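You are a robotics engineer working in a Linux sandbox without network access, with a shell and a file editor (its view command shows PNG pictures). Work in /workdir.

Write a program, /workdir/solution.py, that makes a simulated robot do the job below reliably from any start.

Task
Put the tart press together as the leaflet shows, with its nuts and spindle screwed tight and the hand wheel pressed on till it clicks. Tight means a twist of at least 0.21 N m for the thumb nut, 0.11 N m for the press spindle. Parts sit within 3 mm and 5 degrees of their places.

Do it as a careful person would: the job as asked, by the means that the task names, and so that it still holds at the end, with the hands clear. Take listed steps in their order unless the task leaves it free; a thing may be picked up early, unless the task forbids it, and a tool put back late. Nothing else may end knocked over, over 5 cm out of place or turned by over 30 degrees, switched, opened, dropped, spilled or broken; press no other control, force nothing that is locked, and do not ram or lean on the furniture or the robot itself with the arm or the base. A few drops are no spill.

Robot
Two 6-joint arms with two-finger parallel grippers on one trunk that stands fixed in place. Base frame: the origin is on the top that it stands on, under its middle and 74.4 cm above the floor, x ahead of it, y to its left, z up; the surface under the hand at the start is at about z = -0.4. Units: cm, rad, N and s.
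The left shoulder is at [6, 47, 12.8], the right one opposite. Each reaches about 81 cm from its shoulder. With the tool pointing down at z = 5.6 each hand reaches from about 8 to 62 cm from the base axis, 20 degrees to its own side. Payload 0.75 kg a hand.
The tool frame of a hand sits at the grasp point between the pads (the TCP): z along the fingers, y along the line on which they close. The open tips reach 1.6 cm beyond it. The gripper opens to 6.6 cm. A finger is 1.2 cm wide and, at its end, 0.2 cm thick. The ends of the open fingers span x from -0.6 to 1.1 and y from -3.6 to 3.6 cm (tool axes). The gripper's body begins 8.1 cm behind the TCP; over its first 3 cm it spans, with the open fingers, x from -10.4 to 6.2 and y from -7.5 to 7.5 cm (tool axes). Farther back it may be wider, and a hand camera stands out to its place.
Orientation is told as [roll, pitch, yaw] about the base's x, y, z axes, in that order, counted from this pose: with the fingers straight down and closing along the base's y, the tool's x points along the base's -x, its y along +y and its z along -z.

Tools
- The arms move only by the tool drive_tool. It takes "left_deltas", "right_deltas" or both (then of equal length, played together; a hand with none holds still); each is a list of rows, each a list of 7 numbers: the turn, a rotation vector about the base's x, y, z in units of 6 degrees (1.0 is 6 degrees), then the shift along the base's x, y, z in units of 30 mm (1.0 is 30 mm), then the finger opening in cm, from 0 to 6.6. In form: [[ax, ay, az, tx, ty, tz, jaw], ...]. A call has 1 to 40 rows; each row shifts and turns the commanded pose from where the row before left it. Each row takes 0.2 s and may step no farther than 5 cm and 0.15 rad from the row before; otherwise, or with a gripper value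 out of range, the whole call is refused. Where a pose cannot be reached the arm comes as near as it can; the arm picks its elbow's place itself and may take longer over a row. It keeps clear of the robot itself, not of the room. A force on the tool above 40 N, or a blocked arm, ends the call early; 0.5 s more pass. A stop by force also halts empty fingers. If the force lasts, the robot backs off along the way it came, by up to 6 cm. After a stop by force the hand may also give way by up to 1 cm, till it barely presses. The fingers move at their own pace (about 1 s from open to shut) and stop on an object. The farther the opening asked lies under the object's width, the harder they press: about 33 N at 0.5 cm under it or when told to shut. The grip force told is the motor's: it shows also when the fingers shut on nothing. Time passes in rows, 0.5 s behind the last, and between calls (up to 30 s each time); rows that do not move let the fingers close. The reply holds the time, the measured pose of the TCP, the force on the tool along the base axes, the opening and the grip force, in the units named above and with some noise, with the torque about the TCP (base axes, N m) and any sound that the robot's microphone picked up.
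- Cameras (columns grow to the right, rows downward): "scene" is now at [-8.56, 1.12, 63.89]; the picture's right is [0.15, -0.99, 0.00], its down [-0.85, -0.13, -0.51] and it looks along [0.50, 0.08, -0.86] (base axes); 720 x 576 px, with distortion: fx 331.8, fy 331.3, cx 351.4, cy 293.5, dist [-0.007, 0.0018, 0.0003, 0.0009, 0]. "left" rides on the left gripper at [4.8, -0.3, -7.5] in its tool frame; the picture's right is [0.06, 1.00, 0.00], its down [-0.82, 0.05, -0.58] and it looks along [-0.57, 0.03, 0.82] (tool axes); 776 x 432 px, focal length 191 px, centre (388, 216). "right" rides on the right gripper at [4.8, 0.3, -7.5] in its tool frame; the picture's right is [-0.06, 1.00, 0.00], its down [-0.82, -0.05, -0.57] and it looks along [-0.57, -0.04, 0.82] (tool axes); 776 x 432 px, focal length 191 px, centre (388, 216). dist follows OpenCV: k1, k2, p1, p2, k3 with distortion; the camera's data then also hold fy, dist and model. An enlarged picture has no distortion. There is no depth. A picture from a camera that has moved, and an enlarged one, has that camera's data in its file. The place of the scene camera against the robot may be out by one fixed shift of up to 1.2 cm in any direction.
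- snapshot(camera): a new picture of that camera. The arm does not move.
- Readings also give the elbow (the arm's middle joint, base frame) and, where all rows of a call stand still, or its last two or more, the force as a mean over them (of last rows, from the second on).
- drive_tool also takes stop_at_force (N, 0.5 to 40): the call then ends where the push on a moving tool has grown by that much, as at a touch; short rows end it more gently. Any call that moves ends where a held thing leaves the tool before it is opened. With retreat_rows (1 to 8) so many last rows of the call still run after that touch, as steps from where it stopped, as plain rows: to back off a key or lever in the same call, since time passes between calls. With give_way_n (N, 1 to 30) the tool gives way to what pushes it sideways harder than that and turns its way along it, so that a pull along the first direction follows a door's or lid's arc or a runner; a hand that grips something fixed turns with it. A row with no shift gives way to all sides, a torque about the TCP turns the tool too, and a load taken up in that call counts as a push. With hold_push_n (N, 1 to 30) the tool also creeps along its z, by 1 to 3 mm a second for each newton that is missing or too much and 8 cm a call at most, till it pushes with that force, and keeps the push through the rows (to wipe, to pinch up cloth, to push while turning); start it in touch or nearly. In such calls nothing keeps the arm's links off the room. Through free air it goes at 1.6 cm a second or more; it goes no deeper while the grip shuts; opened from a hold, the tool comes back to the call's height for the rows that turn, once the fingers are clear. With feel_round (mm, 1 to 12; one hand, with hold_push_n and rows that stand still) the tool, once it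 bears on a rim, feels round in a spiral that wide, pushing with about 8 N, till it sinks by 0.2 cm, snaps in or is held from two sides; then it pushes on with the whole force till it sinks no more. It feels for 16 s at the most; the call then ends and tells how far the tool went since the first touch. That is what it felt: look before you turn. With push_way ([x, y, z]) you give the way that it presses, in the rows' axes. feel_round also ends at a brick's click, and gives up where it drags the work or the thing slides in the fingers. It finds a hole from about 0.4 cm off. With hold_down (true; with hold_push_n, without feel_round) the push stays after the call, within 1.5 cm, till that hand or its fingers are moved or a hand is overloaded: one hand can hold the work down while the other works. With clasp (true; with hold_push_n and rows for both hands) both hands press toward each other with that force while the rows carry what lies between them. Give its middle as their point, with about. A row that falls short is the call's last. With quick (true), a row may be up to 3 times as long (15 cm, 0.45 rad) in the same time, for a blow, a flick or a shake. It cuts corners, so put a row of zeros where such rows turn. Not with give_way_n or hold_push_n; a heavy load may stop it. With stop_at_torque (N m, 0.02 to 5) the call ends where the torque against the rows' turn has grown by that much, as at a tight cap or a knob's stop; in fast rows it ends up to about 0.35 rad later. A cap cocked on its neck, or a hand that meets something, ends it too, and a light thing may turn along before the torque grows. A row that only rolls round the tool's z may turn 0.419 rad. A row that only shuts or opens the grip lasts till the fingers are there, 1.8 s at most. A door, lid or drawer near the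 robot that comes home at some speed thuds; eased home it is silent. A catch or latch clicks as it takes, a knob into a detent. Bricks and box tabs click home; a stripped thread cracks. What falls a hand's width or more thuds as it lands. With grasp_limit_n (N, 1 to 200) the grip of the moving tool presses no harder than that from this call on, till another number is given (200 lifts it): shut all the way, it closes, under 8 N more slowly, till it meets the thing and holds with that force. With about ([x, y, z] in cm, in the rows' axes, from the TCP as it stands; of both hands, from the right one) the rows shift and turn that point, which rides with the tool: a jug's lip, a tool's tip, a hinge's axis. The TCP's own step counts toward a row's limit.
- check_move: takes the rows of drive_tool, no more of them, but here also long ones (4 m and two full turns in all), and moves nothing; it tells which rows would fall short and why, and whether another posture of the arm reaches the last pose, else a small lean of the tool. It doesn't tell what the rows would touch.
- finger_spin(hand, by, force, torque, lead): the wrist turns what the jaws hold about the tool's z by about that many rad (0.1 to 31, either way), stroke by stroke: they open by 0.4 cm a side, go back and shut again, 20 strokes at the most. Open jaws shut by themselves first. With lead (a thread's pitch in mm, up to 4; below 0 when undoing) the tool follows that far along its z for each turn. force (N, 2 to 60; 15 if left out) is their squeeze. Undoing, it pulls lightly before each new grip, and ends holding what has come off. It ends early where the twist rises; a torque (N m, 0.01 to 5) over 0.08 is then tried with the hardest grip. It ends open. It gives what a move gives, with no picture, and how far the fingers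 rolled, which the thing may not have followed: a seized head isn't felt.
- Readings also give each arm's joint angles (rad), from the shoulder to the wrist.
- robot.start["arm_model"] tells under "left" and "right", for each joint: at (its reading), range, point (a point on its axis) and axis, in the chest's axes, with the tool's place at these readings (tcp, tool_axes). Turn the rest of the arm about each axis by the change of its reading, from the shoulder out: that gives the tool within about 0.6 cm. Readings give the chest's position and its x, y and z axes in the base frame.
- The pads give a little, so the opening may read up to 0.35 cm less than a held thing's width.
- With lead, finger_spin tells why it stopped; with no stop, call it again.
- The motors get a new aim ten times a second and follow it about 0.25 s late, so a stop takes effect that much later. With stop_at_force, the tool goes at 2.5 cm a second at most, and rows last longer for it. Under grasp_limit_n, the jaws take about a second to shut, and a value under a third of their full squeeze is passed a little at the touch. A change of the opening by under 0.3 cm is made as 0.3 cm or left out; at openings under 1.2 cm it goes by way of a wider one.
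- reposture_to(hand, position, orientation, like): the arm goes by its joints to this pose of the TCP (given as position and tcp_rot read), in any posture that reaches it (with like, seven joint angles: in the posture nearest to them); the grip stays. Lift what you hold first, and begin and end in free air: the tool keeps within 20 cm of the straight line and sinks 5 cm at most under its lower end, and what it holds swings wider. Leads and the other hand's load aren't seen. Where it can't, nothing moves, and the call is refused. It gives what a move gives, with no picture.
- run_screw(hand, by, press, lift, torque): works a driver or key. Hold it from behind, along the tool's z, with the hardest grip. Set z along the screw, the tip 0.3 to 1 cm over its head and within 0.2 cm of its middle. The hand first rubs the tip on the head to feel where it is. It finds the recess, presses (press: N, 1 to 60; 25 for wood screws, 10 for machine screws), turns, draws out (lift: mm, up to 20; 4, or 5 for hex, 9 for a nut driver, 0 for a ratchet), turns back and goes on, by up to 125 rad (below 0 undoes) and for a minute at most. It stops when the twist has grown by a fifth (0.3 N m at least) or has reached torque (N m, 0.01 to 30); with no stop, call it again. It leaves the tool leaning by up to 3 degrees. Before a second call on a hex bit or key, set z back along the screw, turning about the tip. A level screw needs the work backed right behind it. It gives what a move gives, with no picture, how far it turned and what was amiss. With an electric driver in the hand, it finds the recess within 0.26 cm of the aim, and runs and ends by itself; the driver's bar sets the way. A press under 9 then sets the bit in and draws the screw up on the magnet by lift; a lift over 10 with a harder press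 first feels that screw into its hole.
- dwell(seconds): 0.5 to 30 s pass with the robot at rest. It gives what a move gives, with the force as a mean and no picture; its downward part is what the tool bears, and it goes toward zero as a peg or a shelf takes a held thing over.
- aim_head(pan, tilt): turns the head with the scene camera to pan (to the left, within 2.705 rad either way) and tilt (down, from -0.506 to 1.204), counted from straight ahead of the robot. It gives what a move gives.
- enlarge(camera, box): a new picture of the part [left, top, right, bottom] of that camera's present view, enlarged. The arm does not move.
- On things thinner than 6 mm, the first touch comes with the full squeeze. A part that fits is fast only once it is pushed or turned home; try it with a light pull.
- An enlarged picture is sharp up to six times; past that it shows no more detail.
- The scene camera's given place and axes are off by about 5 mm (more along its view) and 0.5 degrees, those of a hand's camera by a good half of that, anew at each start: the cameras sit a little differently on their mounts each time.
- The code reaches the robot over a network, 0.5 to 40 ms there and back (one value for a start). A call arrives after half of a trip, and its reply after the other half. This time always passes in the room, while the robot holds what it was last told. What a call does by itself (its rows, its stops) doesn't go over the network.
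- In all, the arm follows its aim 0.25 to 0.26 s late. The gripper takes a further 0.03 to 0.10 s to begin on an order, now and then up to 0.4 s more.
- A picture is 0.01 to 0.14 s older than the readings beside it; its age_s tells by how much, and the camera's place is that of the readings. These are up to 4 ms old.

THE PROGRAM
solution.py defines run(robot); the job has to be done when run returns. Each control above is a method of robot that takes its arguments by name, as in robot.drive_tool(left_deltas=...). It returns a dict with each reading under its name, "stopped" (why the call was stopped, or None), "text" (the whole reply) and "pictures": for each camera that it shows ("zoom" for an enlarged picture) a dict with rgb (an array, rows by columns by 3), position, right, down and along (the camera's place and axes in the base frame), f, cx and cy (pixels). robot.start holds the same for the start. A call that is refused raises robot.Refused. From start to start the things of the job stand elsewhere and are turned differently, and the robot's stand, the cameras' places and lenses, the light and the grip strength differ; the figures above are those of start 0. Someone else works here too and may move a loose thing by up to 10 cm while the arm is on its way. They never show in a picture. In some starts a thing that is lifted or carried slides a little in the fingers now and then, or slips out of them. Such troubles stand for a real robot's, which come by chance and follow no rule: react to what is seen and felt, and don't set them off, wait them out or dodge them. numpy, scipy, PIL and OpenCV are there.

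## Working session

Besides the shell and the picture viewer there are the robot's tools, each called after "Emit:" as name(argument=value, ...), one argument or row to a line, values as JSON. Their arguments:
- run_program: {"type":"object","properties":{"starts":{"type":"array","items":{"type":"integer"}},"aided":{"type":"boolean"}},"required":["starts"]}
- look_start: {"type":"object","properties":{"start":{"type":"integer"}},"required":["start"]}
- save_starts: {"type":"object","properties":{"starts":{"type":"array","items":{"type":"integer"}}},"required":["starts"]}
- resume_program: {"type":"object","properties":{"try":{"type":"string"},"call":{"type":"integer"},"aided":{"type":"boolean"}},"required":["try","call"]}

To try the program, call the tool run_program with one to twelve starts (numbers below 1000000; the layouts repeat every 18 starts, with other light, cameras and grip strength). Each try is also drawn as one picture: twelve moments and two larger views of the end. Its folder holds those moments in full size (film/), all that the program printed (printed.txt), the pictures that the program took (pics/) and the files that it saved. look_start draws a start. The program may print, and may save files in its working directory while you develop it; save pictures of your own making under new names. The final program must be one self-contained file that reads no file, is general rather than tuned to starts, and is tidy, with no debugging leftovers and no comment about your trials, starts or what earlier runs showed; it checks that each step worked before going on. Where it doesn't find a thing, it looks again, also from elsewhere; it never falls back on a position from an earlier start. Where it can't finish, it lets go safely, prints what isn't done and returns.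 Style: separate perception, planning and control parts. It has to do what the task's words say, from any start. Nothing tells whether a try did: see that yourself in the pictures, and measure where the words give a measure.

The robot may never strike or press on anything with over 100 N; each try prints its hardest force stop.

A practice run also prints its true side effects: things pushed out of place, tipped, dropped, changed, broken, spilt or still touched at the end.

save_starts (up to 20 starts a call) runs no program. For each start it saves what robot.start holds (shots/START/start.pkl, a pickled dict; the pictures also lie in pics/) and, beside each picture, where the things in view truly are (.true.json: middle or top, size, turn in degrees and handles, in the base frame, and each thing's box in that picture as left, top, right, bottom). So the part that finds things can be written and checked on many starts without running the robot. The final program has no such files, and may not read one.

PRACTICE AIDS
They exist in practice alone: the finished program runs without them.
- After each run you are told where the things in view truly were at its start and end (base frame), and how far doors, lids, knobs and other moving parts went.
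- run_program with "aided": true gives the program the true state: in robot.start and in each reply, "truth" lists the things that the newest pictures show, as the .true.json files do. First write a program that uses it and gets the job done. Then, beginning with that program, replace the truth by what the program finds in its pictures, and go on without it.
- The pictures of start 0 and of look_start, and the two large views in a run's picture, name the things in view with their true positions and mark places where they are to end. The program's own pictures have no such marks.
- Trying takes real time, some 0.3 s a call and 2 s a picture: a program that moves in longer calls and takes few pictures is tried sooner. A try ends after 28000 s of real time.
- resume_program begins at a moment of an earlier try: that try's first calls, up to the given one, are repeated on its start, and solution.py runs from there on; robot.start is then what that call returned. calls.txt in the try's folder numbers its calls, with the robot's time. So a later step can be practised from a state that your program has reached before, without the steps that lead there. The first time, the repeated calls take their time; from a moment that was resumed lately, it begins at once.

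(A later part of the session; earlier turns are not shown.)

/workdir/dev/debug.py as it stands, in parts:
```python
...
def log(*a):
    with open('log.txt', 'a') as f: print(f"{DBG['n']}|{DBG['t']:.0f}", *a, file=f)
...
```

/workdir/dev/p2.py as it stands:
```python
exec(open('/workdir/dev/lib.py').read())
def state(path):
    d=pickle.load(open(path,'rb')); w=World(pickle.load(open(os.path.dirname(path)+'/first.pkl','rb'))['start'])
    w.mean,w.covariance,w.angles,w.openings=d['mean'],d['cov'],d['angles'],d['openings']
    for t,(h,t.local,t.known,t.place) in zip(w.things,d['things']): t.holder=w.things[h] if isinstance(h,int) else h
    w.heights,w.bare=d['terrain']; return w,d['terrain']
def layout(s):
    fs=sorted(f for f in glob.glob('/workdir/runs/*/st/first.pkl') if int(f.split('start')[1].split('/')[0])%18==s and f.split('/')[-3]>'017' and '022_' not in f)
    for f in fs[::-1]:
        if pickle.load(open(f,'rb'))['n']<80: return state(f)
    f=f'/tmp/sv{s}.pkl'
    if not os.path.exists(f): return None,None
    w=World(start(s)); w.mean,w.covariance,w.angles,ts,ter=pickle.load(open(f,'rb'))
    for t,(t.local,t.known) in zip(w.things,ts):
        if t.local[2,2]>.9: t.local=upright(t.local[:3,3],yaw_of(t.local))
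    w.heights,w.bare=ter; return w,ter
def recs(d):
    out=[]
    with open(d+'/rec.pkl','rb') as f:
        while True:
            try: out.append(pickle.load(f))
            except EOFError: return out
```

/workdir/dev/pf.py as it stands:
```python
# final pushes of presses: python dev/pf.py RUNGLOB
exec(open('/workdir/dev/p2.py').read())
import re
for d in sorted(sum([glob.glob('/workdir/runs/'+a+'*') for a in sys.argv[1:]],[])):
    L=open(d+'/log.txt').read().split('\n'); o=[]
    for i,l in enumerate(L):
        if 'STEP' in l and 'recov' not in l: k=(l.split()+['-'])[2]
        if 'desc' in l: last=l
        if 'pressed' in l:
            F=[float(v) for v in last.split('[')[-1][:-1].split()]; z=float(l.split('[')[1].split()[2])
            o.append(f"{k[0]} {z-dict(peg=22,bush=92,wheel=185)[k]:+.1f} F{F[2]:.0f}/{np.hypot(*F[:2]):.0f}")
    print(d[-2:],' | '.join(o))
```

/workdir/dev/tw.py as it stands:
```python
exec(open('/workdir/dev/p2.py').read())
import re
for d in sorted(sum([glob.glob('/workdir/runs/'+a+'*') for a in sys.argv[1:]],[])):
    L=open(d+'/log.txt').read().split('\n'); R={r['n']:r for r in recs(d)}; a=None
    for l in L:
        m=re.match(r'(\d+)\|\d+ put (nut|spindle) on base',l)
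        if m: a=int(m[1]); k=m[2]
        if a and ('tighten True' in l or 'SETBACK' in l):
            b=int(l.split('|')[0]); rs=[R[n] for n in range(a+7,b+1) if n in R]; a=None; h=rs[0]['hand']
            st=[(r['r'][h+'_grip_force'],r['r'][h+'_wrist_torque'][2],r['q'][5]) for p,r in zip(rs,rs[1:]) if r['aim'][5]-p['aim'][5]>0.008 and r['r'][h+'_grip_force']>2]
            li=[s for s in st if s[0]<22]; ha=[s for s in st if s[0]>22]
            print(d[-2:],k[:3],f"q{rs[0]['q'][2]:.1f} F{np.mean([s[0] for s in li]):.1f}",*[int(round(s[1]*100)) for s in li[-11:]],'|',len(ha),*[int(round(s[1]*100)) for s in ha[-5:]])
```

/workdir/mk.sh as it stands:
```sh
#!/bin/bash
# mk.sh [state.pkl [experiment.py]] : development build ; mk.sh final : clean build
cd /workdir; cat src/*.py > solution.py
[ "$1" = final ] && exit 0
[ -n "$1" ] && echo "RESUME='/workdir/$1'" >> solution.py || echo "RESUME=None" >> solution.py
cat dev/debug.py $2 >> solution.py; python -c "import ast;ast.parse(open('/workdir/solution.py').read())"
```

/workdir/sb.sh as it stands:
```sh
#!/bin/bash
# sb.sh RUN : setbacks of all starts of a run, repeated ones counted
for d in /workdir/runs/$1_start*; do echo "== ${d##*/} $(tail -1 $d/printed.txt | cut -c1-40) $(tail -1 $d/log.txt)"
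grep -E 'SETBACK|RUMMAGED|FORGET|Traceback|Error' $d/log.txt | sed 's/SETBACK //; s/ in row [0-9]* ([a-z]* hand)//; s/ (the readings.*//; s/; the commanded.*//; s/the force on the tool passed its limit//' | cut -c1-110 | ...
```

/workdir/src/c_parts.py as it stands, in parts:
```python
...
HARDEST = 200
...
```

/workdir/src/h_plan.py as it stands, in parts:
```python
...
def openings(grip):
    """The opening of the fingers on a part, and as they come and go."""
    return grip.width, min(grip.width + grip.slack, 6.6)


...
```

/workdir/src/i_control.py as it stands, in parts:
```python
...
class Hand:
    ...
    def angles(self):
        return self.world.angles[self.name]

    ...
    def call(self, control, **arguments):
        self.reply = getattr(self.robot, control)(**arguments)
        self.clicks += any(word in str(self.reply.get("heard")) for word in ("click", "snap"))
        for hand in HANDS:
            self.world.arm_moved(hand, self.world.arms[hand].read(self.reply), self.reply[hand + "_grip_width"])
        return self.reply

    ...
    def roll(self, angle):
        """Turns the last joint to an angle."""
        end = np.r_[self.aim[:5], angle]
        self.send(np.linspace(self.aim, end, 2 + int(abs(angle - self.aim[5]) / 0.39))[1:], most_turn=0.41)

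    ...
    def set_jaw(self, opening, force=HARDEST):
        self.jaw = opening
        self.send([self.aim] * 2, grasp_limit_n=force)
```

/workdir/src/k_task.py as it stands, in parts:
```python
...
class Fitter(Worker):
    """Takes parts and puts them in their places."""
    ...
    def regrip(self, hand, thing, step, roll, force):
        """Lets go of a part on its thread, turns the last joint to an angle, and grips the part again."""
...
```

```bash
cd /workdir && cp -r src bak/src043 && ./sb.sh 043 && python dev/pf.py 043 && python dev/tw.py 043 && python dev/sp.py spring 043
```

```text
== 043_start72 The press is put together. 1393|1821 END real 3511 cpu 173 MB 353
  730|964 the left arm was stopped: the held thing left the tool x2
  731|966 FORGET punch [271.9 41.6 90.2 0.4 -0.1 16.3] 
  753|1006 FORGET punch [139.4 25.4 56.0 19.9 54.8 -21.5] 
== 043_start73 The press is put together. 1280|1641 END real 3203 cpu 127 MB 367
  900|1161 FORGET nut [75.3 352.1 0.0 0.0 0.0 -0.0] 
  900|1161 the nut isn't where it was 
== 043_start75 The press is put together. 1208|1546 END real 3138 cpu 119 MB 342
== 043_start77 The press is put together. 1266|1640 END real 3263 cpu 127 MB 349
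  33|65 FORGET peg [232.2 103.5 0.0 0.0 0.0 -0.0] 
  33|65 the peg isn't where it was 
== 043_start80 The press is put together. 1254|1652 END real 3367 cpu 182 MB 344
== 043_start83 The press is put together. 1307|1716 END real 3401 cpu 144 MB 366
== 043_start84 The press is put together. 1406|1836 END real 3468 cpu 164 MB 363
  742|979 the left arm was stopped: the held thing left the tool x2
  743|981 FORGET bridge [400.9 465.0 124.9 0.1 -0.3 144.8] 
  1121|1457 FORGET spindle [476.7 164.1 40.0 18.3 -68.8 -161.5] 
  1130|1465 the left arm has no room x2
== 043_start85 The press is put together. 1239|1551 END real 2937 cpu 117 MB 344
== 043_start86 The press is put together. 1240|1584 END real 3139 cpu 130 MB 377
  273|364 the right arm was stopped: the held thing left the tool 
  274|366 FORGET tin [239.8 -19.8 171.2 7.2 32.3 122.1] 
== 043_start88 The press is put together. 1445|1850 END real 3167 cpu 162 MB 343
72 p +0.7 F33/5 | p +1.0 F36/8 | b +0.1 F38/1 | b +0.3 F33/2
73 p +0.0 F35/5 | p +0.3 F33/1 | b +0.2 F33/5 | b +0.0 F33/4
75 p +0.4 F33/1 | p +0.5 F33/7 | b +0.1 F35/6 | b -0.2 F35/2
77 p +0.4 F37/5 | p +0.4 F36/2 | b +0.4 F36/4 | b +0.4 F35/3
80 p +0.8 F33/1 | p +0.2 F36/3 | b +0.3 F34/2 | b +0.9 F34/4
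83 p +0.6 F33/14 | p +0.9 F34/8 | b +0.2 F35/3 | b -0.1 F35/5
84 p +0.7 F36/0 | p +0.3 F35/1 | b +0.3 F34/2 | b +0.1 F33/1
85 p +0.9 F33/6 | p +0.8 F36/9 | b +0.2 F36/3 | b -0.1 F34/3
86 p +0.4 F36/6 | p +0.9 F35/6 | b +0.7 F34/3 | b +0.8 F33/3
88 p +0.2 F36/0 | p +0.8 F38/3 | b +0.3 F34/3 | b +0.0 F35/1
72 nut q0.7 F9.3 11 7 8 5 5 2 4 2 3 2 16 | 17 22 36 37 38 45
72 nut q1.5 F9.3 4 1 3 6 8 4 11 5 5 3 18 | 7 33 37 38 39 48
72 spi q1.1 F9.2 3 7 1 2 5 2 5 3 19 | 8 22 26 26 25 39
73 nut q0.9 F8.3 2 2 7 -2 8 11 2 6 3 5 24 | 13 24 27 39 43 46
73 nut q1.3 F9.0 7 8 6 4 6 1 6 6 3 2 28 | 7 31 38 36 43 49
73 spi q0.7 F7.8 2 4 2 2 5 5 4 4 7 13 24 | 2 28 25
75 nut q1.0 F9.3 3 6 8 7 1 0 2 5 2 10 25 | 4 37 35 43 46
75 nut q1.4 F9.2 7 6 4 8 3 4 10 8 9 4 26 | 5 33 35 41 41 45
75 spi q1.0 F8.9 10 4 4 7 6 6 7 3 19 | 8 25 24 25 27 26
77 nut q0.8 F8.6 3 2 8 6 2 8 6 4 7 5 20 | 6 30 33 39 39 44
77 nut q1.4 F9.2 7 4 8 3 3 10 1 7 6 4 26 | 5 32 35 33 43 46
77 spi q0.8 F7.9 9 7 1 8 4 2 5 0 8 20 | 2 39 44
80 nut q1.2 F9.2 6 2 7 1 9 5 6 6 6 3 27 | 5 34 37 40 41 51
80 nut q0.7 F9.3 7 10 3 6 6 4 4 4 1 8 28 | 10 16 32 38 42 44
80 spi q0.8 F7.4 1 -3 3 4 2 2 5 0 20 | 6 25 22 21 18 47
83 nut q0.9 F9.2 9 4 1 7 5 8 8 9 3 13 19 | 5 33 37 41 40 44
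83 nut q1.0 F9.0 0 4 5 5 5 4 2 4 6 1 20 | 12 39 37 39 40 48
83 spi q0.7 F9.3 2 5 3 -2 8 4 2 4 0 6 16 | 13 25 24 19 24 31
84 nut q0.7 F7.7 4 4 5 7 7 1 7 2 29 | 9 30 30 34 38 47
84 nut q1.5 F9.3 4 6 4 6 5 9 2 3 8 3 25 | 26 37 39 41 40 52
84 spi q1.0 F8.1 6 7 3 4 6 5 1 4 21 | 8 23 26 25 26 27
85 nut q1.1 F9.0 7 8 5 3 6 6 6 7 4 9 15 | 22 8 9 5 37 48
85 nut q1.7 F9.6 3 3 7 7 4 3 1 2 2 13 14 | 4 29 36 43 42
85 spi q1.4 F9.3 3 4 1 5 4 1 3 8 7 24 | 3 26 26 39
86 nut q0.9 F8.9 5 8 3 4 3 5 5 6 3 8 27 | 10 31 41 37 41 47
86 nut q1.7 F9.0 3 5 3 11 12 5 3 5 1 7 20 | 6 30 35 39 42 46
86 spi q1.4 F7.3 4 0 -1 0 3 0 4 5 19 | 7 19 23 25 23 38
88 nut q0.7 F9.5 3 3 5 5 6 9 0 5 8 8 23 | 6 36 35 41 41 46
88 nut q1.6 F9.6 7 3 3 7 7 8 9 0 4 10 24 | 16 17 21 28 37 46
88 spi q1.2 F9.2 2 8 3 5 4 4 4 4 6 4 16 | 9 19 22 23 27 26
043/80 r1.3 foot -2.6 -0.6 +0.9 tilt -1.9 n11 got 1.03 miss -0.1 +0.3
043/80 r1.8 foot -2.1 -0.2 +3.3 tilt -2.5 n12 got 1.03 miss +0.3 +0.8
043/75 r1.5 foot -2.0 +0.2 +3.1 tilt -1.6 n13 got 0.80 miss +0.2 -0.1
043/85 r1.5 foot -2.0 -0.4 +0.4 tilt -1.4 n12 got 1.00 miss -0.5 -0.1
043/77 r1.3 foot -1.7 +0.2 +0.1 tilt -2.0 n12 got 1.05 miss -0.5 +0.4
043/85 r1.8 foot -1.7 -1.5 -0.9 tilt -0.6 n12 got 1.00 miss +0.0 +0.0
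043/83 r1.4 foot -1.6 -0.1 +3.0 tilt -1.7 n11 got 0.96 miss -0.2 -0.4
043/84 r1.3 foot -1.5 +0.7 +1.7 tilt -1.0 n12 got 1.03 miss +0.1 +0.2
043/73 r1.4 foot -1.5 -0.6 +0.3 tilt -0.8 n11 got 1.03 miss +0.2 -0.2
043/73 r1.5 foot -1.3 -1.3 +2.4 tilt -0.4 n13 got 1.00 miss +0.5 +0.2
043/72 r1.4 foot -1.1 -1.7 +1.4 tilt -1.0 n12 got 0.91 miss +0.4 +0.3
043/77 r1.6 foot -1.0 -0.6 +2.5 tilt -0.7 n14 got 1.06 miss +0.6 +0.9
043/86 r1.4 foot -1.0 -0.3 +1.5 tilt -1.2 n11 got 0.90 miss -1.1 +0.2
043/88 r1.5 foot -0.8 -0.4 +2.9 tilt -0.8 n13 got 1.04 miss -1.0 -0.3
043/88 r1.8 foot -0.8 -0.6 +2.1 tilt -0.2 n14 got 0.97 miss +0.3 +0.0
043/75 r1.6 foot -0.8 -1.6 +0.4 tilt -0.6 n12 got 1.03 miss +0.1 -0.2
043/86 r1.9 foot -0.7 -0.6 +2.9 tilt -0.3 n12 got 0.99 miss -0.3 -0.2
043/72 r1.6 foot -0.5 -1.5 +1.7 tilt -0.4 n13 got 0.91 miss -0.1 +0.4
043/84 r1.7 foot -0.2 -0.8 +1.4 tilt -0.3 n12 got 1.06 miss +0.9 +0.3
043/83 r1.5 foot +0.4 -2.3 +2.5 tilt +0.1 n13 got 0.93 miss +0.4 -0.1
```

```bash
cd /workdir && cat src/a_head.py src/h_plan.py
```

```text
"""Puts the tart press together as its leaflet shows.

Lengths are in cm, angles in rad.  A pose is a 4 x 4 matrix.
"""
import collections
import contextlib
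import functools
import itertools

import cv2
import numpy as np
from scipy.linalg import block_diag
from scipy.ndimage import map_coordinates
from scipy.spatial import cKDTree
from scipy.spatial.transform import Rotation

cv2.setNumThreads(1)

HANDS = ("left", "right")
UP = np.array([0.0, 0.0, 1.0])
FINGERS_DOWN = np.diag([-1.0, 1.0, -1.0])


class Setback(Exception):
    """A step has not worked."""


# ======================================================================
# Geometry
# ======================================================================

def unit(v):
    return v / np.maximum(np.linalg.norm(v, axis=-1, keepdims=True), 1e-12)


def rotation(vector):
    return cv2.Rodrigues(np.array(vector, float))[0]


def rotation_vector(matrix):
    return Rotation.from_matrix(matrix).as_rotvec()


def turn_between(a, b):
    """The shortest rotation that takes direction a to direction b."""
    axis = np.cross(a, b)
    return rotation(unit(axis) * np.arctan2(np.linalg.norm(axis), np.dot(a, b)))


def angle_between(a, b):
    return float(np.arctan2(np.linalg.norm(np.cross(a, b)), np.dot(a, b)))


def wrapped(angle, period=2 * np.pi):
    return (angle + period / 2) % period - period / 2


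def pose(position=(0, 0, 0), axes=None):
    result = np.eye(4)
    result[:3, 3] = position
    if axes is not None:
        result[:3, :3] = axes
    return result


def upright(position, yaw=0.0):
    return pose(position, rotation(UP * yaw))


def yaw_of(frame):
    return float(np.arctan2(frame[1, 0], frame[0, 0]))


def inverse(frame):
    return pose(-frame[:3, :3].T @ frame[:3, 3], frame[:3, :3].T)


def carried(frame, points):
    return np.asarray(points, float) @ frame[:3, :3].T + frame[:3, 3]


def shifted(frame, shift):
    return pose(frame[:3, 3] + shift, frame[:3, :3])


def raised(frame, height):
    return shifted(frame, UP * height)


def nudged(frame, twist):
    """The frame, shifted by twist[:3] and turned by twist[3:] in its own axes."""
    return frame @ pose(twist[:3], rotation(twist[3:]))


def twist_between(a, b):
    """The twist that nudges frame a into frame b."""
    step = inverse(a) @ b
    return np.r_[step[:3, 3], rotation_vector(step[:3, :3])]


def adjoint(frame):
    """Takes a twist from the frame's axes to those of its parent."""
    result = np.zeros((6, 6))
    result[:3, :3] = result[3:, 3:] = frame[:3, :3]
    result[:3, 3:] = np.cross(frame[:3, 3], frame[:3, :3].T).T
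    return result


def flat_distance(a, b):
    return float(np.hypot(a[0] - b[0], a[1] - b[1]))


# ======================================================================
# Planning
# ======================================================================

# A thing's place; from what height above it the thing comes straight down; how far above it the fingers let go;
# how far the tool may lean.
Goal = collections.namedtuple("Goal", "pose rise gap tilt")
Choice = collections.namedtuple("Choice", "cost hand tool grip")
NO_CHOICE = Choice(np.inf, None, None, None)
PICK_RISE, SPIN_RISE = 3.5, 1.6
JOINT_LEVERS = np.array([45, 45, 35, 20, 20, 10])


def cheapest(choices):
    return min(choices, key=lambda choice: choice.cost, default=NO_CHOICE)


def steps_between(start, end):
    twist = twist_between(start, end)
    count = 1 + int(np.linalg.norm(twist * (1, 1, 1, 20, 20, 20)))
    return [nudged(start, twist * (i + 1) / count) for i in range(count)]


def length_of(way):
    return np.linalg.norm(np.diff(way, axis=0) * JOINT_LEVERS, axis=1).sum()


def depth_in(mask):
    return cv2.distanceTransform(mask.astype(np.uint8), cv2.DIST_L2, 5)


def box_points(low, high, spacing):
    return np.array(list(itertools.product(*[np.linspace(a, b, 2 + int((b - a) / spacing)) for a, b in zip(low, high)])))


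def box_gaps(beyond):
    """Signed distances from a box, given how far points lie beyond its sides."""
    return np.linalg.norm(np.maximum(beyond, 0), axis=-1) + np.minimum(beyond.max(-1), 0)


def body_gap(points):
    boxes = np.array(BODY_BOXES)[:, :, None]
    return box_gaps(np.maximum(boxes[:, 0] - points, points - boxes[:, 1])).min(initial=np.inf)


def finger_gap(points, narrowest, widest):
    x, y, z = points.T
    back, front, inner, outer = (np.interp(-z, -FINGER_SECTIONS[:, 0], column) for column in FINGER_SECTIONS.T[1:])
    beyond = [np.maximum(back - x, x - front), np.maximum(narrowest / 2 + inner - abs(y), abs(y) - widest / 2 - outer),
              np.maximum(z - FINGER_SECTIONS[0, 0], FINGER_SECTIONS[-1, 0] - z)]
    return box_gaps(np.stack(beyond, 1)).min(initial=np.inf)


class Room:
    """What one arm has to keep clear of, and the ways that it can take."""

    HULL = np.concatenate([box_points(*box, 4.0) for box in BODY_BOXES])
    TRUNK = np.concatenate([box_points(*box, 1.5) for box in TRUNK_BOXES])
    PEDESTAL = Lathe([(7.0, 0), (7.0, 9), (5.5, 16), (0, 16)]).skin(1.5)
    LEAST_BEND = 0.3

    def __init__(self, world, hand, ignored=()):
        self.hand, self.arm, self.mishaps = hand, world.kinematics(hand), world.mishaps
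        self.points = np.concatenate(
            [carried(world.pose(thing), thing.shape.skin) for thing in world.known()
             if thing not in ignored and thing.holder not in HANDS]
            + [self.TRUNK] + [self.PEDESTAL + arm.shoulder * (1, 1, 0) for arm in world.arms.values()])
        self.tree = cKDTree(self.points)
        walled = world.heights == WALL
        self.wall_gaps, self.heights = depth_in(~walled) - depth_in(walled), world.heights * ~walled
        self.wide_heights = cv2.dilate(self.heights, disc(3))
        self.limits = world.arms[hand].limits + (0.06, -0.06)
        self.limits[2, 0], self.limits[4, 0] = world.arms[hand].kink + self.LEAST_BEND, 0.3
        self.limits[3] = (-2.2, 2.2)

    def solve(self, tool, margin=0.0):
        angles = self.arm.solve(tool)
        if angles is not None and within(angles, self.limits[:, 0] + margin, self.limits[:, 1] - margin):
            return angles
        return None

    def ground_gap(self, points, heights):
        return min((points[:, 2] - heights[map_index(points)]).min(),
                   map_coordinates(self.wall_gaps, (points[:, :2] - MAP_LOW).T, order=1, mode="nearest").min())

    def hand_gap(self, tool, narrowest, widest):
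        points = carried(inverse(tool), self.points)
        points = points[within(points, (-14, -10, -19), (9, 10, 4))]
        return min(body_gap(points) - 0.2, finger_gap(points, narrowest, widest),
                   self.ground_gap(carried(tool, self.HULL), self.heights) - 0.6,
                   self.ground_gap(carried(tool, np.concatenate(finger_pieces(widest))), self.heights) * 10, 2.0)

    def zone_gap(self, angles, opening):
        """How far the hand is from where the robot would hold it back, going by its motors."""
        arm = self.arm.arm
        centres = carried(inverse(arm.forward(angles)), FOOT_ZONE + arm.shoulder * (1, 1, 0))
        return min(body_gap(centres) + 1.0, finger_gap(centres, 0, opening + 1.1)) - ZONE_RADIUS

    def arm_gap(self, angles, opening):
        shoulder, _, elbow, wrist = self.arm.joints(angles)[:4]
        line = np.concatenate([np.linspace((shoulder + elbow) / 2, elbow, 5), np.linspace(elbow, wrist, 11)])
        return min(self.tree.query(line, distance_upper_bound=8)[0].min() - 3.8,
                   self.ground_gap(line, self.wide_heights) - 3.5, self.zone_gap(angles, opening),
                   body_gap(carried(inverse(self.arm.forward(angles)), line[:-3])) - 2.6, 2.0)

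    def load_gap(self, frame, shape):
        points = carried(frame, shape.skin[::4])
        return min(self.tree.query(points, distance_upper_bound=3)[0].min() - 0.3, self.ground_gap(points, self.heights))

    def above(self, tool, rise):
        """The pose from which the tool comes down: straight above, but a little outward where the arm's foot is near."""
        way = (tool[:3, 3] - self.arm.shoulder) * (1, 1, 0)
        return shifted(tool, rise * (UP + unit(way) * np.interp(np.linalg.norm(way), (13, 19), (0.5, 0))))

    def cost(self, tool, rise, narrowest, widest):
        """How awkward it is to come down to a pose of the tool; infinite if that cannot be done."""
        ends = [self.solve(tool, 0.04), self.solve(self.above(tool, rise), 0.02)]
        if ends[0] is None or ends[1] is None or np.abs(ends[0] - ends[1]).max() > 1.2:
            return np.inf
        gap = self.hand_gap(tool, narrowest, widest)
        arm_gap = min(self.arm_gap(angles, widest) for angles in ends) if gap > 0.08 else 0.0
        if arm_gap < 0.3 or self.hand_gap(self.above(tool, rise), narrowest, widest) < 0:
            return np.inf
        margins = np.minimum(np.min(ends, 0) - self.limits[:, 0], self.limits[:, 1] - np.max(ends, 0))
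        return (0.3 / max(self.hand_gap(raised(tool, 1.0), narrowest, widest), 0.08) + 0.02 / gap
                + (0.05 / (margins + 0.03)).sum() + 2.0 * max(0.45 - (np.min(ends, 0) - self.limits[:, 0])[2], 0)
                + 0.1 * abs(ends[0][3]) + 0.03 * abs(ends[0][5]) + 4.0 * max(1.3 - arm_gap, 0)
                + sum(0.8 * np.exp(-3 * ((ends[1] - angles) ** 2).sum()) for angles in self.mishaps))

    def rolls(self, angles, opening):
        """The ends of the free turn of the last joint."""
        def is_free(roll):
            rolled = np.r_[angles[:5], roll]
            tool = raised(self.arm.forward(rolled), 1.0)
            return min(self.hand_gap(tool, opening, opening), self.arm_gap(rolled, opening)) > 0.5

        return [[angles[5], *itertools.takewhile(is_free, np.linspace(angles[5], end, 30)[1:])][-1] for end in (-2.6, 2.6)]

    def line(self, start, end):
        """Angles along a straight line between two poses of the tool, as far as it can be followed."""
        steps = (self.solve(tool, -0.05) for tool in steps_between(start, end))
        return list(itertools.takewhile(lambda angles: angles is not None, steps))

    def posture(self, bearing, reach, height, yaw=0.0, tilt=0.0):
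        """A pose of the tool, told from the shoulder."""
        place = self.arm.shoulder * (1, 1, 0) + about_z(bearing) @ (reach, 0, height)
        return pose(place, about_z(bearing) @ about_y(-tilt) @ about_z(yaw) @ FINGERS_DOWN)


class Router:
    """Finds a free way between two sets of angles, as the corners of straight lines in the joints."""

    def __init__(self, room, start, end, opening, load):
        self.room, self.opening, self.load = room, opening, load
        self.ends = [(angles, min(gap - 0.1, 0.65 * gap)) for angles in (start, end) for gap in [self.gap(angles)]]
        self.is_free = functools.lru_cache(maxsize=None)(self._is_free)

    def gap(self, angles):
        room, tool = self.room, self.room.arm.forward(angles)
        return min(room.hand_gap(tool, self.opening, self.opening), room.arm_gap(angles, self.opening) + 0.4,
                   room.load_gap(tool @ self.load.local, self.load.shape) if self.load else np.inf)

    def _is_free(self, a, b):
        """Whether a line keeps a good gap, which may shrink toward that at the way's ends."""
        steps = np.linspace(b, a, 3 + int(length_of([a, b]) / 2))
        return all(self.gap(steps[i]) >= min([1.5] + [gap + 0.12 * length_of([steps[i], at]) for at, gap in self.ends])
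                   for i in sorted(range(len(steps)), key=lambda i: i % 4))

    def is_open(self, way):
        return all(self.is_free(tuple(a), tuple(b)) for a, b in zip(way, way[1:]))

    def ways_up(self, angles):
        """The plain ways from a posture into the open: straight up, and on to postures high over the table."""
        room, tool = self.room, self.room.arm.forward(angles)
        reach = flat_distance(tool[:3, 3], room.arm.shoulder)
        lifts = [room.solve(raised(tool, height - tool[2, 3])) for height in (14, 22, 29) if height > tool[2, 3] + 1]
        swing = np.clip(np.mean([at[0] for at, _ in self.ends]) - angles[0], -0.3, 0.3)
        hubs = [room.solve(room.posture(angles[0] + turn, hub, height))
                for turn, hub, height in ((0, np.clip(reach - 4, 22, 48), 24), (0, np.clip(reach - 8, 26, 42), 32),
                                          (0, 24, 24), (swing, np.clip(reach - 4, 22, 44), 26))]
        lifts = [lift for lift in lifts if lift is not None and np.abs(lift - angles).max() < 2]
        hubs = [np.r_[hub[:5], roll] for hub in hubs if hub is not None for roll in (angles[5], 0)]
        return ([[angles]] + [[angles, stop] for stop in lifts + hubs]
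                + [[angles, lift, hub] for lift in lifts[-2:] for hub in hubs])

    def grope(self, angles, dice):
        """A way of random steps that leads higher and into more room."""
        way = [angles]
        for _ in range(dice.integers(1, 5)):
            steps = np.clip(way[-1] + dice.normal(0, 1, (60, 6)) * dice.uniform(1, 5, (60, 1)) / JOINT_LEVERS,
                            *self.room.limits.T)
            steps = sorted(steps, key=lambda step: -self.room.arm.forward(step)[2, 3] - 5 * self.gap(step))
            way += itertools.islice((step for step in steps if self.is_open([way[-1], step])), 1)
        return way

    def route(self):
        dice, stems = np.random.default_rng(len(self.room.mishaps)), [[angles] for angles, _ in self.ends]
        outs, backs = [], []
        for _ in range(8):
            for ways, stem in zip((outs, backs), stems):
                ways += [stem[:-1] + way for way in self.ways_up(stem[-1])]
            pairs = sorted(itertools.product(outs, backs), key=lambda pair: length_of(pair[0] + pair[1][::-1]))
            for out, back in pairs:
                if self.is_open(out) and self.is_open(back) and self.is_open([out[-1], back[-1]]):
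                    return out[1:] + back[::-1]
            for ways in (outs, backs):
                ways[:] = [way for way in ways if dice.random() < 0.4 and self.is_open(way)]
            stems = [self.grope(angles, dice) for angles, _ in self.ends]
        raise Setback(f"there is no free way for the {self.room.hand} arm")


def openings(grip):
    """The opening of the fingers on a part, and as they come and go."""
    return grip.width, min(grip.width + grip.slack, 6.6)


def spins(shape, frame, step):
    """The turns about its own axis after which a thing offers the same sides to level fingers."""
    if not shape.round:
        return np.array([0, np.pi])
    if abs(frame[2, 2]) < 0.9:
        return np.arctan2(frame[2, 1], frame[2, 0]) + np.add.outer((0, np.pi), (0, 0.2, -0.2, 0.4, -0.4)).ravel()
    return np.arange(0, 2 * np.pi, step)


def grasp(grip, frame, tilt, along=0.0, centred=False):
    """The tool's pose that grips a thing across its y axis, leaning by tilt about that axis."""
    pad = np.array([0.0 if centred else 0.25, 0, FINGER_SECTIONS[0, 0] - grip.depth])
    tool = frame @ pose((along, 0, grip.height), about_y(tilt) @ FINGERS_DOWN) @ pose(-pad)
    return raised(tool, max(0.0, 0.05 - tip_height(tool, grip.width)))


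class Planner:
    """Chooses hands, grasps and stopovers that bring one thing to its goal."""

    def __init__(self, world, thing):
        self.thing, self.bare, self.usual = thing, world.bare, GRIPS[thing.kind]
        self.rooms = {hand: Room(world, hand, [thing]) for hand in HANDS}
        self.rests = sorted(thing.shape.rests + [thing.shape.tipped(np.pi / 2)] * (thing.kind in ("tin", "punch")),
                            key=lambda rest: -rest[2, 2])
        self.fair_cost = 2.9 + 2 * thing.stopovers + 2.2 * (thing.kind == "spindle")

    def taking(self, hand, grip, frame, tilt, along=0.0):
        tools = [grasp(grip, frame @ upright((0, 0, 0), spin), tilt, along) for spin in spins(self.thing.shape, frame, 0.17)]
        return cheapest(Choice(self.rooms[hand].cost(tool, PICK_RISE, *openings(grip)) + 2 * abs(tool[2, 1]), hand, tool, grip)
                        for tool in tools)

    def placing(self, hand, grip, held, goal, spares=(0.0, 0.3)):
        """The best pose of the tool from which the thing, held in some way, comes straight down on a goal.
        The hand must have room down to the first spare height over that or, at a cost, to a later one."""
        for i, gap in enumerate(np.add(goal.gap, spares)):
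            tools = [raised(goal.pose, gap) @ upright((0, 0, 0), spin) @ inverse(held)
                     for spin in spins(self.thing.shape, np.eye(4), 0.085)]
            choice = cheapest(Choice(self.rooms[hand].cost(tool, goal.rise - gap, *openings(grip)) + i, hand,
                                     raised(tool, goal.rise - gap), grip) for tool in tools if abs(tool[2, 1]) < 0.3)
            if choice.cost < np.inf:
                return choice
        return NO_CHOICE

    def hovering(self, goal):
        """The same for the thing as it is held now."""
        return self.placing(self.thing.holder, self.thing.grip, self.thing.local, goal, (0.25, 0.55))

    def direct(self, grip, frame, goal):
        """The best grasp with which the thing goes from a pose to its goal in one move."""
        best = NO_CHOICE
        for tilt, hand in itertools.product(np.radians([0, 12, -12, 24, -24, 36, -36, 45, -45, 54, -54, 63, -63]), HANDS):
            if abs(tilt) > goal.tilt or 3 * abs(tilt) + 1 > best.cost:
                break
            taking = self.taking(hand, grip, frame, tilt)
            if taking.cost < best.cost:
                cost = taking.cost + self.placing(hand, grip, inverse(taking.tool) @ frame, goal).cost + 3 * abs(tilt)
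                best = cheapest([best, taking._replace(cost=cost)])
        return best

    def reaching(self, frame):
        """The best way to have the fingers round the thing at some pose."""
        return cheapest(choice._replace(cost=choice.cost + 3 * abs(tilt))
                        for tilt, hand in itertools.product(np.radians([0, 8, -8, 16, -16, 28, -28]), HANDS)
                        for choice in [self.taking(hand, self.usual, frame, tilt)])

    def spots(self, hand, goal):
        """Free places on the table, first those that lie well for this hand and for the one nearest to the goal."""
        shoulders = [self.rooms[hand].arm.shoulder,
                     min((room.arm.shoulder for room in self.rooms.values()),
                         key=lambda shoulder: flat_distance(shoulder, goal.pose[:3, 3]))]
        free = self.bare.copy()
        free[map_index(self.rooms[hand].points)] = False
        space = depth_in(free)
        costs = (2.0 * np.maximum(15 - np.linalg.norm(MAP_CELLS, axis=2), 0) + np.maximum(8 - MAP_CELLS[..., 0], 0)
                 - 2.0 * np.minimum(space, self.thing.shape.bound + 4))
        for shoulder in shoulders:
            costs += np.maximum(np.abs(np.linalg.norm((MAP_CELLS - shoulder)[..., :2], axis=2) - 40) - 7, 0)
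        costs[space < min(self.thing.shape.radius, 4) + 2.5] = np.inf
        for _ in range(14):
            best = np.unravel_index(np.argmin(costs), MAP_SIZE)
            if np.isfinite(costs[best]):
                yield MAP_CELLS[best]
                costs[np.linalg.norm(MAP_CELLS - MAP_CELLS[best], axis=2) < 6] = np.inf

    def can_right(self, frame):
        """Whether the thing, toppled at some pose, offers a grasp with which it can be set more upright."""
        tilt = max(angle_between(frame[:3, 2], UP) - 0.8, 0)
        return any(self.taking(hand, self.usual, frame, side * tilt).cost < 3 for hand in HANDS for side in (1, -1))

    def stopover(self, hand, grip, held, goal, rest, most_cost):
        """A place on the table for a held thing, from which it can be set more upright or taken on to its goal."""
        shape, room = self.thing.shape, self.rooms[hand]
        standing = rest[2, 2] > 0.99
        yaws = [0.0] if shape.round and standing else np.arange(0, np.pi * (2 - standing), np.pi / 6)
        for spot, yaw in itertools.product(self.spots(hand, goal), yaws):
            stop = Goal(upright(spot, yaw) @ rest, PICK_RISE, 0.0, np.pi)
            skin = carried(stop.pose, shape.skin)
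            if (self.bare[map_index(skin)].all() and room.tree.query(skin, distance_upper_bound=2)[0].min() > 1.5
                    and self.placing(hand, grip, held, stop, [0.2]).cost < 2.5
                    and (not most_cost or (self.direct(self.usual, stop.pose, goal).cost < most_cost
                                           if rest is self.rests[0] else self.can_right(stop.pose)))):
                return stop
        return None

    def indirect(self, grip, frame, goal, most_cost):
        """A grasp that brings the thing to a stopover: nearer to its goal, more upright, or better to get at."""
        shape = self.thing.shape
        lean = angle_between(frame[:3, 2], UP)
        tilts = np.radians(np.arange(-180, 180, 9))
        alongs = (0.0,) if shape.round else np.arange(-6.0, 6.1, 1.5)
        takings = [(abs(tilt), choice._replace(cost=choice.cost + 0.5 * abs(along)))
                   for tilt, along, hand in itertools.product(tilts[np.abs(np.abs(tilts) - lean) < 1.1], alongs, HANDS)
                   for choice in [self.taking(hand, grip, frame, tilt, along)] if choice.cost < np.inf]
        for rest in self.rests:
            next_lean = angle_between(rest[:3, 2], UP)
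            fitting = [choice._replace(cost=choice.cost + 2 * max(abs(tilt - lean), abs(tilt - next_lean)))
                       for tilt, choice in takings if abs(tilt - next_lean) < 1.1]
            if rest is self.rests[0] or next_lean < lean - 0.8 or next_lean < lean + 0.3 and most_cost == np.inf:
                for choice in sorted(fitting, key=lambda choice: choice.cost)[:6 if most_cost == np.inf else 2]:
                    if self.stopover(choice.hand, grip, inverse(choice.tool) @ frame, goal, rest, most_cost):
                        return choice
        return None

    def first_grasp(self, frame, goal):
        """The grasp to begin with: for a single move, unless that is awkward and a stopover is to be had."""
        usual = self.usual._replace(depth=0.25) if self.thing.holder and self.thing.kind == "tin" else self.usual
        for grip in [usual] + [SHANK_GRIP] * (self.thing.kind == "spindle") + [usual._replace(slack=0.6)]:
            choice = self.direct(grip, frame, goal)
            if choice.cost > self.fair_cost:
                choice = self.indirect(grip, frame, goal, choice.cost - 0.8) or choice
            if choice.cost < np.inf:
                break
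        return choice

    def next_stop(self, goal):
        """Where the held thing goes next: to its goal, or to a stopover."""
        thing = self.thing
        tilt = angle_between(thing.local[:3, 2], -UP)
        cost = np.inf if thing.suspect or tilt > goal.tilt + 0.15 else self.hovering(goal).cost + 3 * tilt
        if cost > self.fair_cost - 0.4:
            for rest in self.rests if cost == np.inf else self.rests[:1]:
                stop = self.stopover(thing.holder, thing.grip, thing.local, goal, rest, cost - 0.4)
                if stop:
                    return stop
        return goal if cost < np.inf else self.any_stop()

    def any_stop(self):
        """Some place on the table near the hand for what it holds."""
        thing = self.thing
        near = Goal(pose(self.rooms[thing.holder].arm.shoulder), 0, 0, 0)
        for rest in self.rests:
            stop = self.stopover(thing.holder, thing.grip, thing.local, near, rest, None)
            if stop:
                return stop
        raise Setback(f"there is no place for the {thing.kind}")

    def spinning(self, frame):
        """The grasp from which the last joint turns a part on its thread; it leans only as far as the reach asks."""
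        choices = []
        for (hand, room), lean in itertools.product(self.rooms.items(), np.radians(np.arange(19))):
            way = frame[:3, 3] - room.arm.shoulder
            aim = upright(frame[:3, 3] + UP * (0.2 + lean), np.arctan2(way[1], way[0]))
            tool = grasp(self.usual, aim, -lean, centred=True)
            choices.append(Choice(room.cost(tool, SPIN_RISE, *openings(self.usual)) + 12 * lean, hand, tool, self.usual))
        if cheapest(choices).cost == np.inf:
            raise Setback(f"no hand can turn the {self.thing.kind}")
        return cheapest(choices)
```

```bash
cd /workdir && cat dev/x_top.py; cat > dev/x_undo.py <<'E'
STEPS = tuple(s._replace(places=s.places[:1]) if s.kind == 'nut' else s for s in STEPS if s.kind in ('bridge', 'nut', 'spindle'))
_tighten = Fitter.tighten
def tighten(s, hand, thing, step):
    ok = _tighten(s, hand, thing, step)
    if ok:
        hand.set_jaw(openings(thing.grip)[1]); hand.call('dwell', seconds=10)
        s.regrip(hand, thing, step, 0.5, HARDEST); o = []
        for i in range(32):
            hand.roll(hand.aim[5] - 0.03); o.append(f'{hand.angles[5]:.2f}:{100 * hand.twist:.0f}')
        log('UNDO', thing.kind, *o); o = []
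        for i in range(46):
            hand.roll(hand.aim[5] + (0.03 if i < 32 else 0.015)); o.append(f'{hand.angles[5]:.2f}:{100 * hand.twist:.0f}' + str(hand.reply.get('heard') or ''))
        log('REDO', thing.kind, *o)
    return ok
Fitter.tighten = tighten
E
./mk.sh "" dev/x_undo.py
```

```text
# experiment: only the upper parts
STEPS = tuple(s for s in STEPS if s.kind in ('spring', 'plate', 'bush', 'bridge', 'nut', 'spindle', 'wheel'))
```

Emit:
run_program(
  starts=[75,86],
)

```text
start 75: the program ran to its end; ended at 681 s after 566 calls; force stops 0; side effects: none; picture: runs/044_start75/film.png
truly, at the start (base frame, cm): tart press base middle [31.3, 6.0, 8.3], turned 77.0 degrees; centring peg middle [49.0, 14.1, 0.9], turned -60.0 degrees; cup die middle [35.9, -22.2, 1.3], turned -64.0 degrees; fluted tart tin middle [9.8, -5.0, 1.0], turned -82.0 degrees; pillar spring middle [42.7, -12.6, 3.5], turned -103.0 degrees; guide bush middle [49.0, -2.0, 1.1], turned 138.0 degrees; shell punch middle [26.6, -19.4, 2.7], turned 26.0 degrees; centring peg middle [17.8, 12.3, 0.9], turned -4.0 degrees; cup die middle [48.1, -32.4, 1.3], turned 86.0 degrees; fluted tart tin middle [12.4, -24.0, 1.0], turned -125.0 degrees; pillar spring middle [24.0, -11.1, 3.5], turned 6.0 degrees; guide bush middle [13.8, 12.6, 1.1], turned 89.0 degrees; shell punch middle [55.8, -20.8, 2.7], turned 144.0 degrees; punch plate middle [24.8, 37.2, 0.6], turned 73.0 degrees; pressure bar middle [56.7, 40.8, 0.6], turned -13.0 degrees; press bridge middle [5.7, 19.4, 1.2], turned -93.0 degrees
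truly, at the end (base frame, cm): tart press base middle [31.3, 5.9, 8.3], turned 77.0 degrees; centring peg middle [49.0, 14.1, 0.9], turned -60.0 degrees; cup die middle [35.9, -22.2, 1.3], turned -64.0 degrees; fluted tart tin middle [9.8, -5.0, 1.0], turned -82.0 degrees; pillar spring middle [42.7, -12.6, 3.5], turned -103.0 degrees; guide bush middle [49.0, -2.0, 1.1], turned 138.0 degrees; shell punch middle [26.6, -19.4, 2.7], turned 26.0 degrees; centring peg middle [17.8, 12.3, 0.9], turned -4.0 degrees; cup die middle [48.1, -32.4, 1.3], turned 86.0 degrees; fluted tart tin middle [12.4, -24.0, 1.0], turned -125.0 degrees; pillar spring middle [24.0, -11.1, 3.5], turned 6.0 degrees; guide bush middle [18.1, 21.6, 1.1], turned 89.0 degrees; shell punch middle [55.8, -20.8, 2.7], turned 144.0 degrees; punch plate middle [24.8, 37.2, 0.6], turned 73.0 degrees; pressure bar middle [56.7, 40.8, 0.6], turned -13.0 degrees; press bridge middle [31.4, 5.9, 15.2], turned -103.0 degrees
The press is put together.

start 86: the program ran to its end; ended at 752 s after 617 calls; force stops 0; side effects: none; picture: runs/044_start86/film.png
truly, at the start (base frame, cm): tart press base middle [33.1, 13.0, 7.5], turned -92.0 degrees; centring peg middle [16.3, 27.9, 0.0], turned 170.0 degrees; cup die middle [23.9, -13.8, 0.4], turned -146.0 degrees; fluted tart tin middle [60.3, -17.0, 0.2], turned -55.0 degrees; pillar spring middle [26.1, -6.1, 2.6], turned 71.0 degrees; guide bush middle [19.4, 13.3, 0.2], turned 103.0 degrees; shell punch middle [11.2, -2.1, 1.9], turned -80.0 degrees; centring peg middle [23.1, 17.7, 0.0], turned -83.0 degrees; cup die middle [23.1, -30.4, 0.4], turned -76.0 degrees; fluted tart tin middle [40.4, -7.6, 0.2], turned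 -13.0 degrees; pillar spring middle [17.8, -3.8, 2.6], turned 152.0 degrees; guide bush middle [31.8, -14.6, 0.2], turned -121.0 degrees; shell punch middle [44.9, 3.5, 1.9], turned 175.0 degrees; punch plate middle [21.2, 51.3, -0.3], turned 94.0 degrees; pressure bar middle [38.9, 33.2, -0.3], turned 96.0 degrees; press bridge middle [31.7, 43.6, 0.3], turned -90.0 degrees
truly, at the end (base frame, cm): tart press base middle [33.0, 13.0, 7.5], turned -92.0 degrees; centring peg middle [16.3, 27.9, 0.0], turned 170.0 degrees; cup die middle [23.9, -13.8, 0.4], turned -146.0 degrees; fluted tart tin middle [60.3, -17.0, 0.2], turned -55.0 degrees; pillar spring middle [26.1, -6.1, 2.6], turned 71.0 degrees; guide bush middle [19.4, 13.3, 0.2], turned 103.0 degrees; shell punch middle [11.2, -2.1, 1.9], turned -80.0 degrees; centring peg middle [23.1, 17.7, 0.0], turned -83.0 degrees; cup die middle [23.1, -30.4, 0.4], turned -76.0 degrees; fluted tart tin middle [40.4, -7.6, 0.2], turned -13.0 degrees; pillar spring middle [17.8, -3.8, 2.6], turned 152.0 degrees; guide bush middle [31.8, -14.6, 0.2], turned -121.0 degrees; shell punch middle [44.9, 3.5, 1.9], turned 175.0 degrees; punch plate middle [21.2, 51.3, -0.3], turned 94.0 degrees; pressure bar middle [38.9, 33.2, -0.3], turned 96.0 degrees; press bridge middle [33.0, 13.0, 14.3], turned -92.0 degrees
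The press is put together.
```

```bash
cd /workdir && ./mk.sh && grep -E "UNDO|REDO|tighten|!|SETB" runs/044*/log.txt | cut -c1-600; python dev/tw.py 044 | cut -c1-100
```

```text
runs/044_start75/log.txt:213|293 tighten True 15 0.46 [-97.4 0.1 156.0 1.4 -0.8 -28.6] lean 0 [1.1 0.5 1.1 0.1 1.6 -0.4]
runs/044_start75/log.txt:257|338 UNDO nut 0.49:-33 0.46:-36 0.43:-30 0.40:-31 0.37:-26 0.34:-23 0.30:-17 0.28:-15 0.24:-15 0.21:-10 0.18:-7 0.14:-9 0.12:-7 0.09:-7 0.05:-7 0.03:-7 -0.00:-3 -0.03:-7 -0.06:-4 -0.09:-4 -0.12:-5 -0.15:-6 -0.18:-6 -0.21:-2 -0.24:-4 -0.27:-8 -0.30:-6 -0.33:-4 -0.36:-3 -0.39:-2 -0.42:-1 -0.45:0
runs/044_start75/log.txt:303|372 REDO nut -0.44:6 -0.40:4 -0.37:0 -0.35:6 -0.32:6 -0.29:4 -0.26:4 -0.23:4 -0.20:5 -0.17:4 -0.14:3 -0.11:3 -0.08:4 -0.05:5 -0.02:9 0.01:3 0.04:5 0.07:5 0.10:6 0.13:5 0.16:5 0.19:11 0.22:9 0.24:14 0.28:20 0.30:24 0.33:25 0.36:28 0.39:30 0.42:33 0.45:37 0.47:36 0.49:35 0.50:39 0.52:42 0.53:38 0.54:43 0.56:43 0.58:47 0.59:48 0.60:49 0.62:46 0.63:54 0.64:55 0.66:55 0.67:52
runs/044_start75/log.txt:475|597 tighten True 15 0.27 [-0.7 -0.8 128.3 0.1 0.3 97.9] lean 1 [-1.0 0.5 1.0 0.1 1.7 -0.4]
runs/044_start75/log.txt:517|640 UNDO spindle 0.49:-25 0.46:-24 0.43:-23 0.40:-20 0.37:-19 0.34:-18 0.31:-19 0.27:-18 0.25:-20 0.21:-17 0.19:-18 0.15:-9 0.12:-10 0.09:-12 0.06:-10 0.03:-7 -0.00:-5 -0.04:-6 -0.06:-4 -0.09:-6 -0.12:-3 -0.15:-5 -0.18:-8 -0.21:-5 -0.24:-8 -0.27:-4 -0.30:-7 -0.33:-6 -0.36:-10 -0.39:-5 -0.43:-10 -0.45:-5
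runs/044_start75/log.txt:563|674 REDO spindle -0.43:7 -0.40:6 -0.38:10 -0.35:10 -0.32:7 -0.29:10 -0.26:9 -0.23:8 -0.20:10 -0.17:8 -0.14:9 -0.11:6 -0.08:13 -0.05:9 -0.02:9 0.01:14 0.04:8 0.07:13 0.10:12 0.13:14 0.16:17 0.18:17 0.21:22 0.24:20 0.27:21 0.30:23 0.33:29 0.36:29 0.39:24 0.42:24 0.45:26 0.48:25 0.49:39 0.49:55 0.51:40 0.53:49 0.54:53 0.55:37 0.57:46 0.59:33 0.61:41 0.63:35 0.64:44 0.66:28 0.67:37 0.68:35
runs/044_start86/log.txt:63|100 SETBACK the nut isn't where it was
runs/044_start86/log.txt:71|107 SETBACK the nut is out of reach
runs/044_start86/log.txt:77|107 SETBACK the nut is out of reach
runs/044_start86/log.txt:86|129 SETBACK the nut isn't where it was
runs/044_start86/log.txt:89|135 ! drive_tool {} stopped in row 3 (left hand): the held thing left the tool; the commanded pose is now the measured one {} 
runs/044_start86/log.txt:89|135 SETBACK the left arm was stopped in row 3 (left hand): the held thing left the tool; the commanded pose is now the measured one
runs/044_start86/log.txt:98|144 SETBACK the nut isn't where it was
runs/044_start86/log.txt:109|161 SETBACK the nut offers no grasp
runs/044_start86/log.txt:118|177 SETBACK the nut offers no grasp
runs/044_start86/log.txt:125|184 SETBACK the left arm has no room
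runs/044_start86/log.txt:128|194 SETBACK the left arm has no room
runs/044_start86/log.txt:272|377 tighten True 14 0.45 [-97.2 0.1 156.5 -0.4 -1.4 -63.1] lean 0 [-1.0 0.5 1.0 -0.1 1.6 -0.4]
runs/044_start86/log.txt:315|421 UNDO nut 0.49:-31 0.47:-33 0.43:-29 0.40:-22 0.37:-21 0.33:-17 0.31:-16 0.27:-14 0.24:-6 0.21:-4 0.18:-3 0.15:-2 0.11:-2 0.09:-4 0.06:-5 0.03:-5 0.00:-6 -0.03:-4 -0.06:-3 -0.09:-7 -0.12:-5 -0.15:-11 -0.18:-4 -0.22:-4 -0.24:-7 -0.28:-2 -0.30:-6 -0.33:-5 -0.36:-5 -0.39:-3 -0.42:-3 -0.45:-2
runs/044_start86/log.txt:361|456 REDO nut -0.43:8 -0.40:7 -0.38:2 -0.35:5 -0.31:5 -0.28:4 -0.25:4 -0.22:6 -0.19:8 -0.17:6 -0.14:4 -0.11:6 -0.07:8 -0.04:9 -0.01:6 0.01:9 0.04:10 0.07:3 0.11:6 0.13:5 0.16:8 0.19:5 0.22:9 0.25:12 0.28:14 0.31:13 0.33:19 0.37:14 0.40:20 0.42:21 0.45:26 0.48:28 0.49:28 0.50:28 0.52:30 0.54:31 0.55:33 0.56:36 0.58:38 0.59:42 0.61:36 0.62:42 0.64:43 0.65:44 0.66:41 0.68:49
runs/044_start86/log.txt:525|667 tighten True 14 0.49 [0.2 -0.0 128.2 -0.1 -0.0 -136.1] lean 1 [-0.9 0.2 1.4 -0.0 1.5 -0.4]
runs/044_start86/log.txt:568|711 UNDO spindle 0.49:-24 0.46:-25 0.43:-21 0.39:-23 0.36:-24 0.34:-26 0.31:-24 0.28:-14 0.24:-19 0.21:-16 0.19:-17 0.16:-15 0.12:-8 0.09:-12 0.06:-10 0.03:-7 0.00:-10 -0.03:-7 -0.06:-5 -0.09:-6 -0.12:-3 -0.15:-4 -0.18:-4 -0.22:-6 -0.24:-3 -0.27:-6 -0.30:1 -0.33:-4 -0.35:-5 -0.39:0 -0.42:-4 -0.45:-4
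runs/044_start86/log.txt:614|746 REDO spindle -0.43:8 -0.41:10 -0.37:2 -0.34:4 -0.31:2 -0.28:4 -0.25:2 -0.23:4 -0.20:4 -0.17:3 -0.14:6 -0.11:4 -0.07:5 -0.04:3 -0.01:7 0.01:5 0.04:7 0.07:14 0.10:10 0.13:13 0.16:11 0.19:16 0.22:18 0.25:19 0.28:20 0.30:18 0.33:22 0.36:25 0.39:25 0.42:26 0.45:26 0.48:29 0.50:22 0.50:34 0.52:35 0.54:36 0.55:31 0.57:34 0.58:34 0.60:30 0.62:23 0.63:26 0.65:28 0.66:28 0.68:32 0.69:35
75 nut q1.0 F9.1 5 -2 2 2 4 3 6 5 4 4 19 | 5 30 32 36 38 46
75 spi q1.0 F8.1 2 5 9 8 8 1 8 3 20 | 5 22 26 23 26 27
86 nut q0.9 F9.4 7 9 5 6 4 8 8 6 7 11 31 | 4 34 39 41 45
86 spi q1.4 F7.2 5 2 3 1 2 1 5 7 22 | 4 24 23 22 49
```

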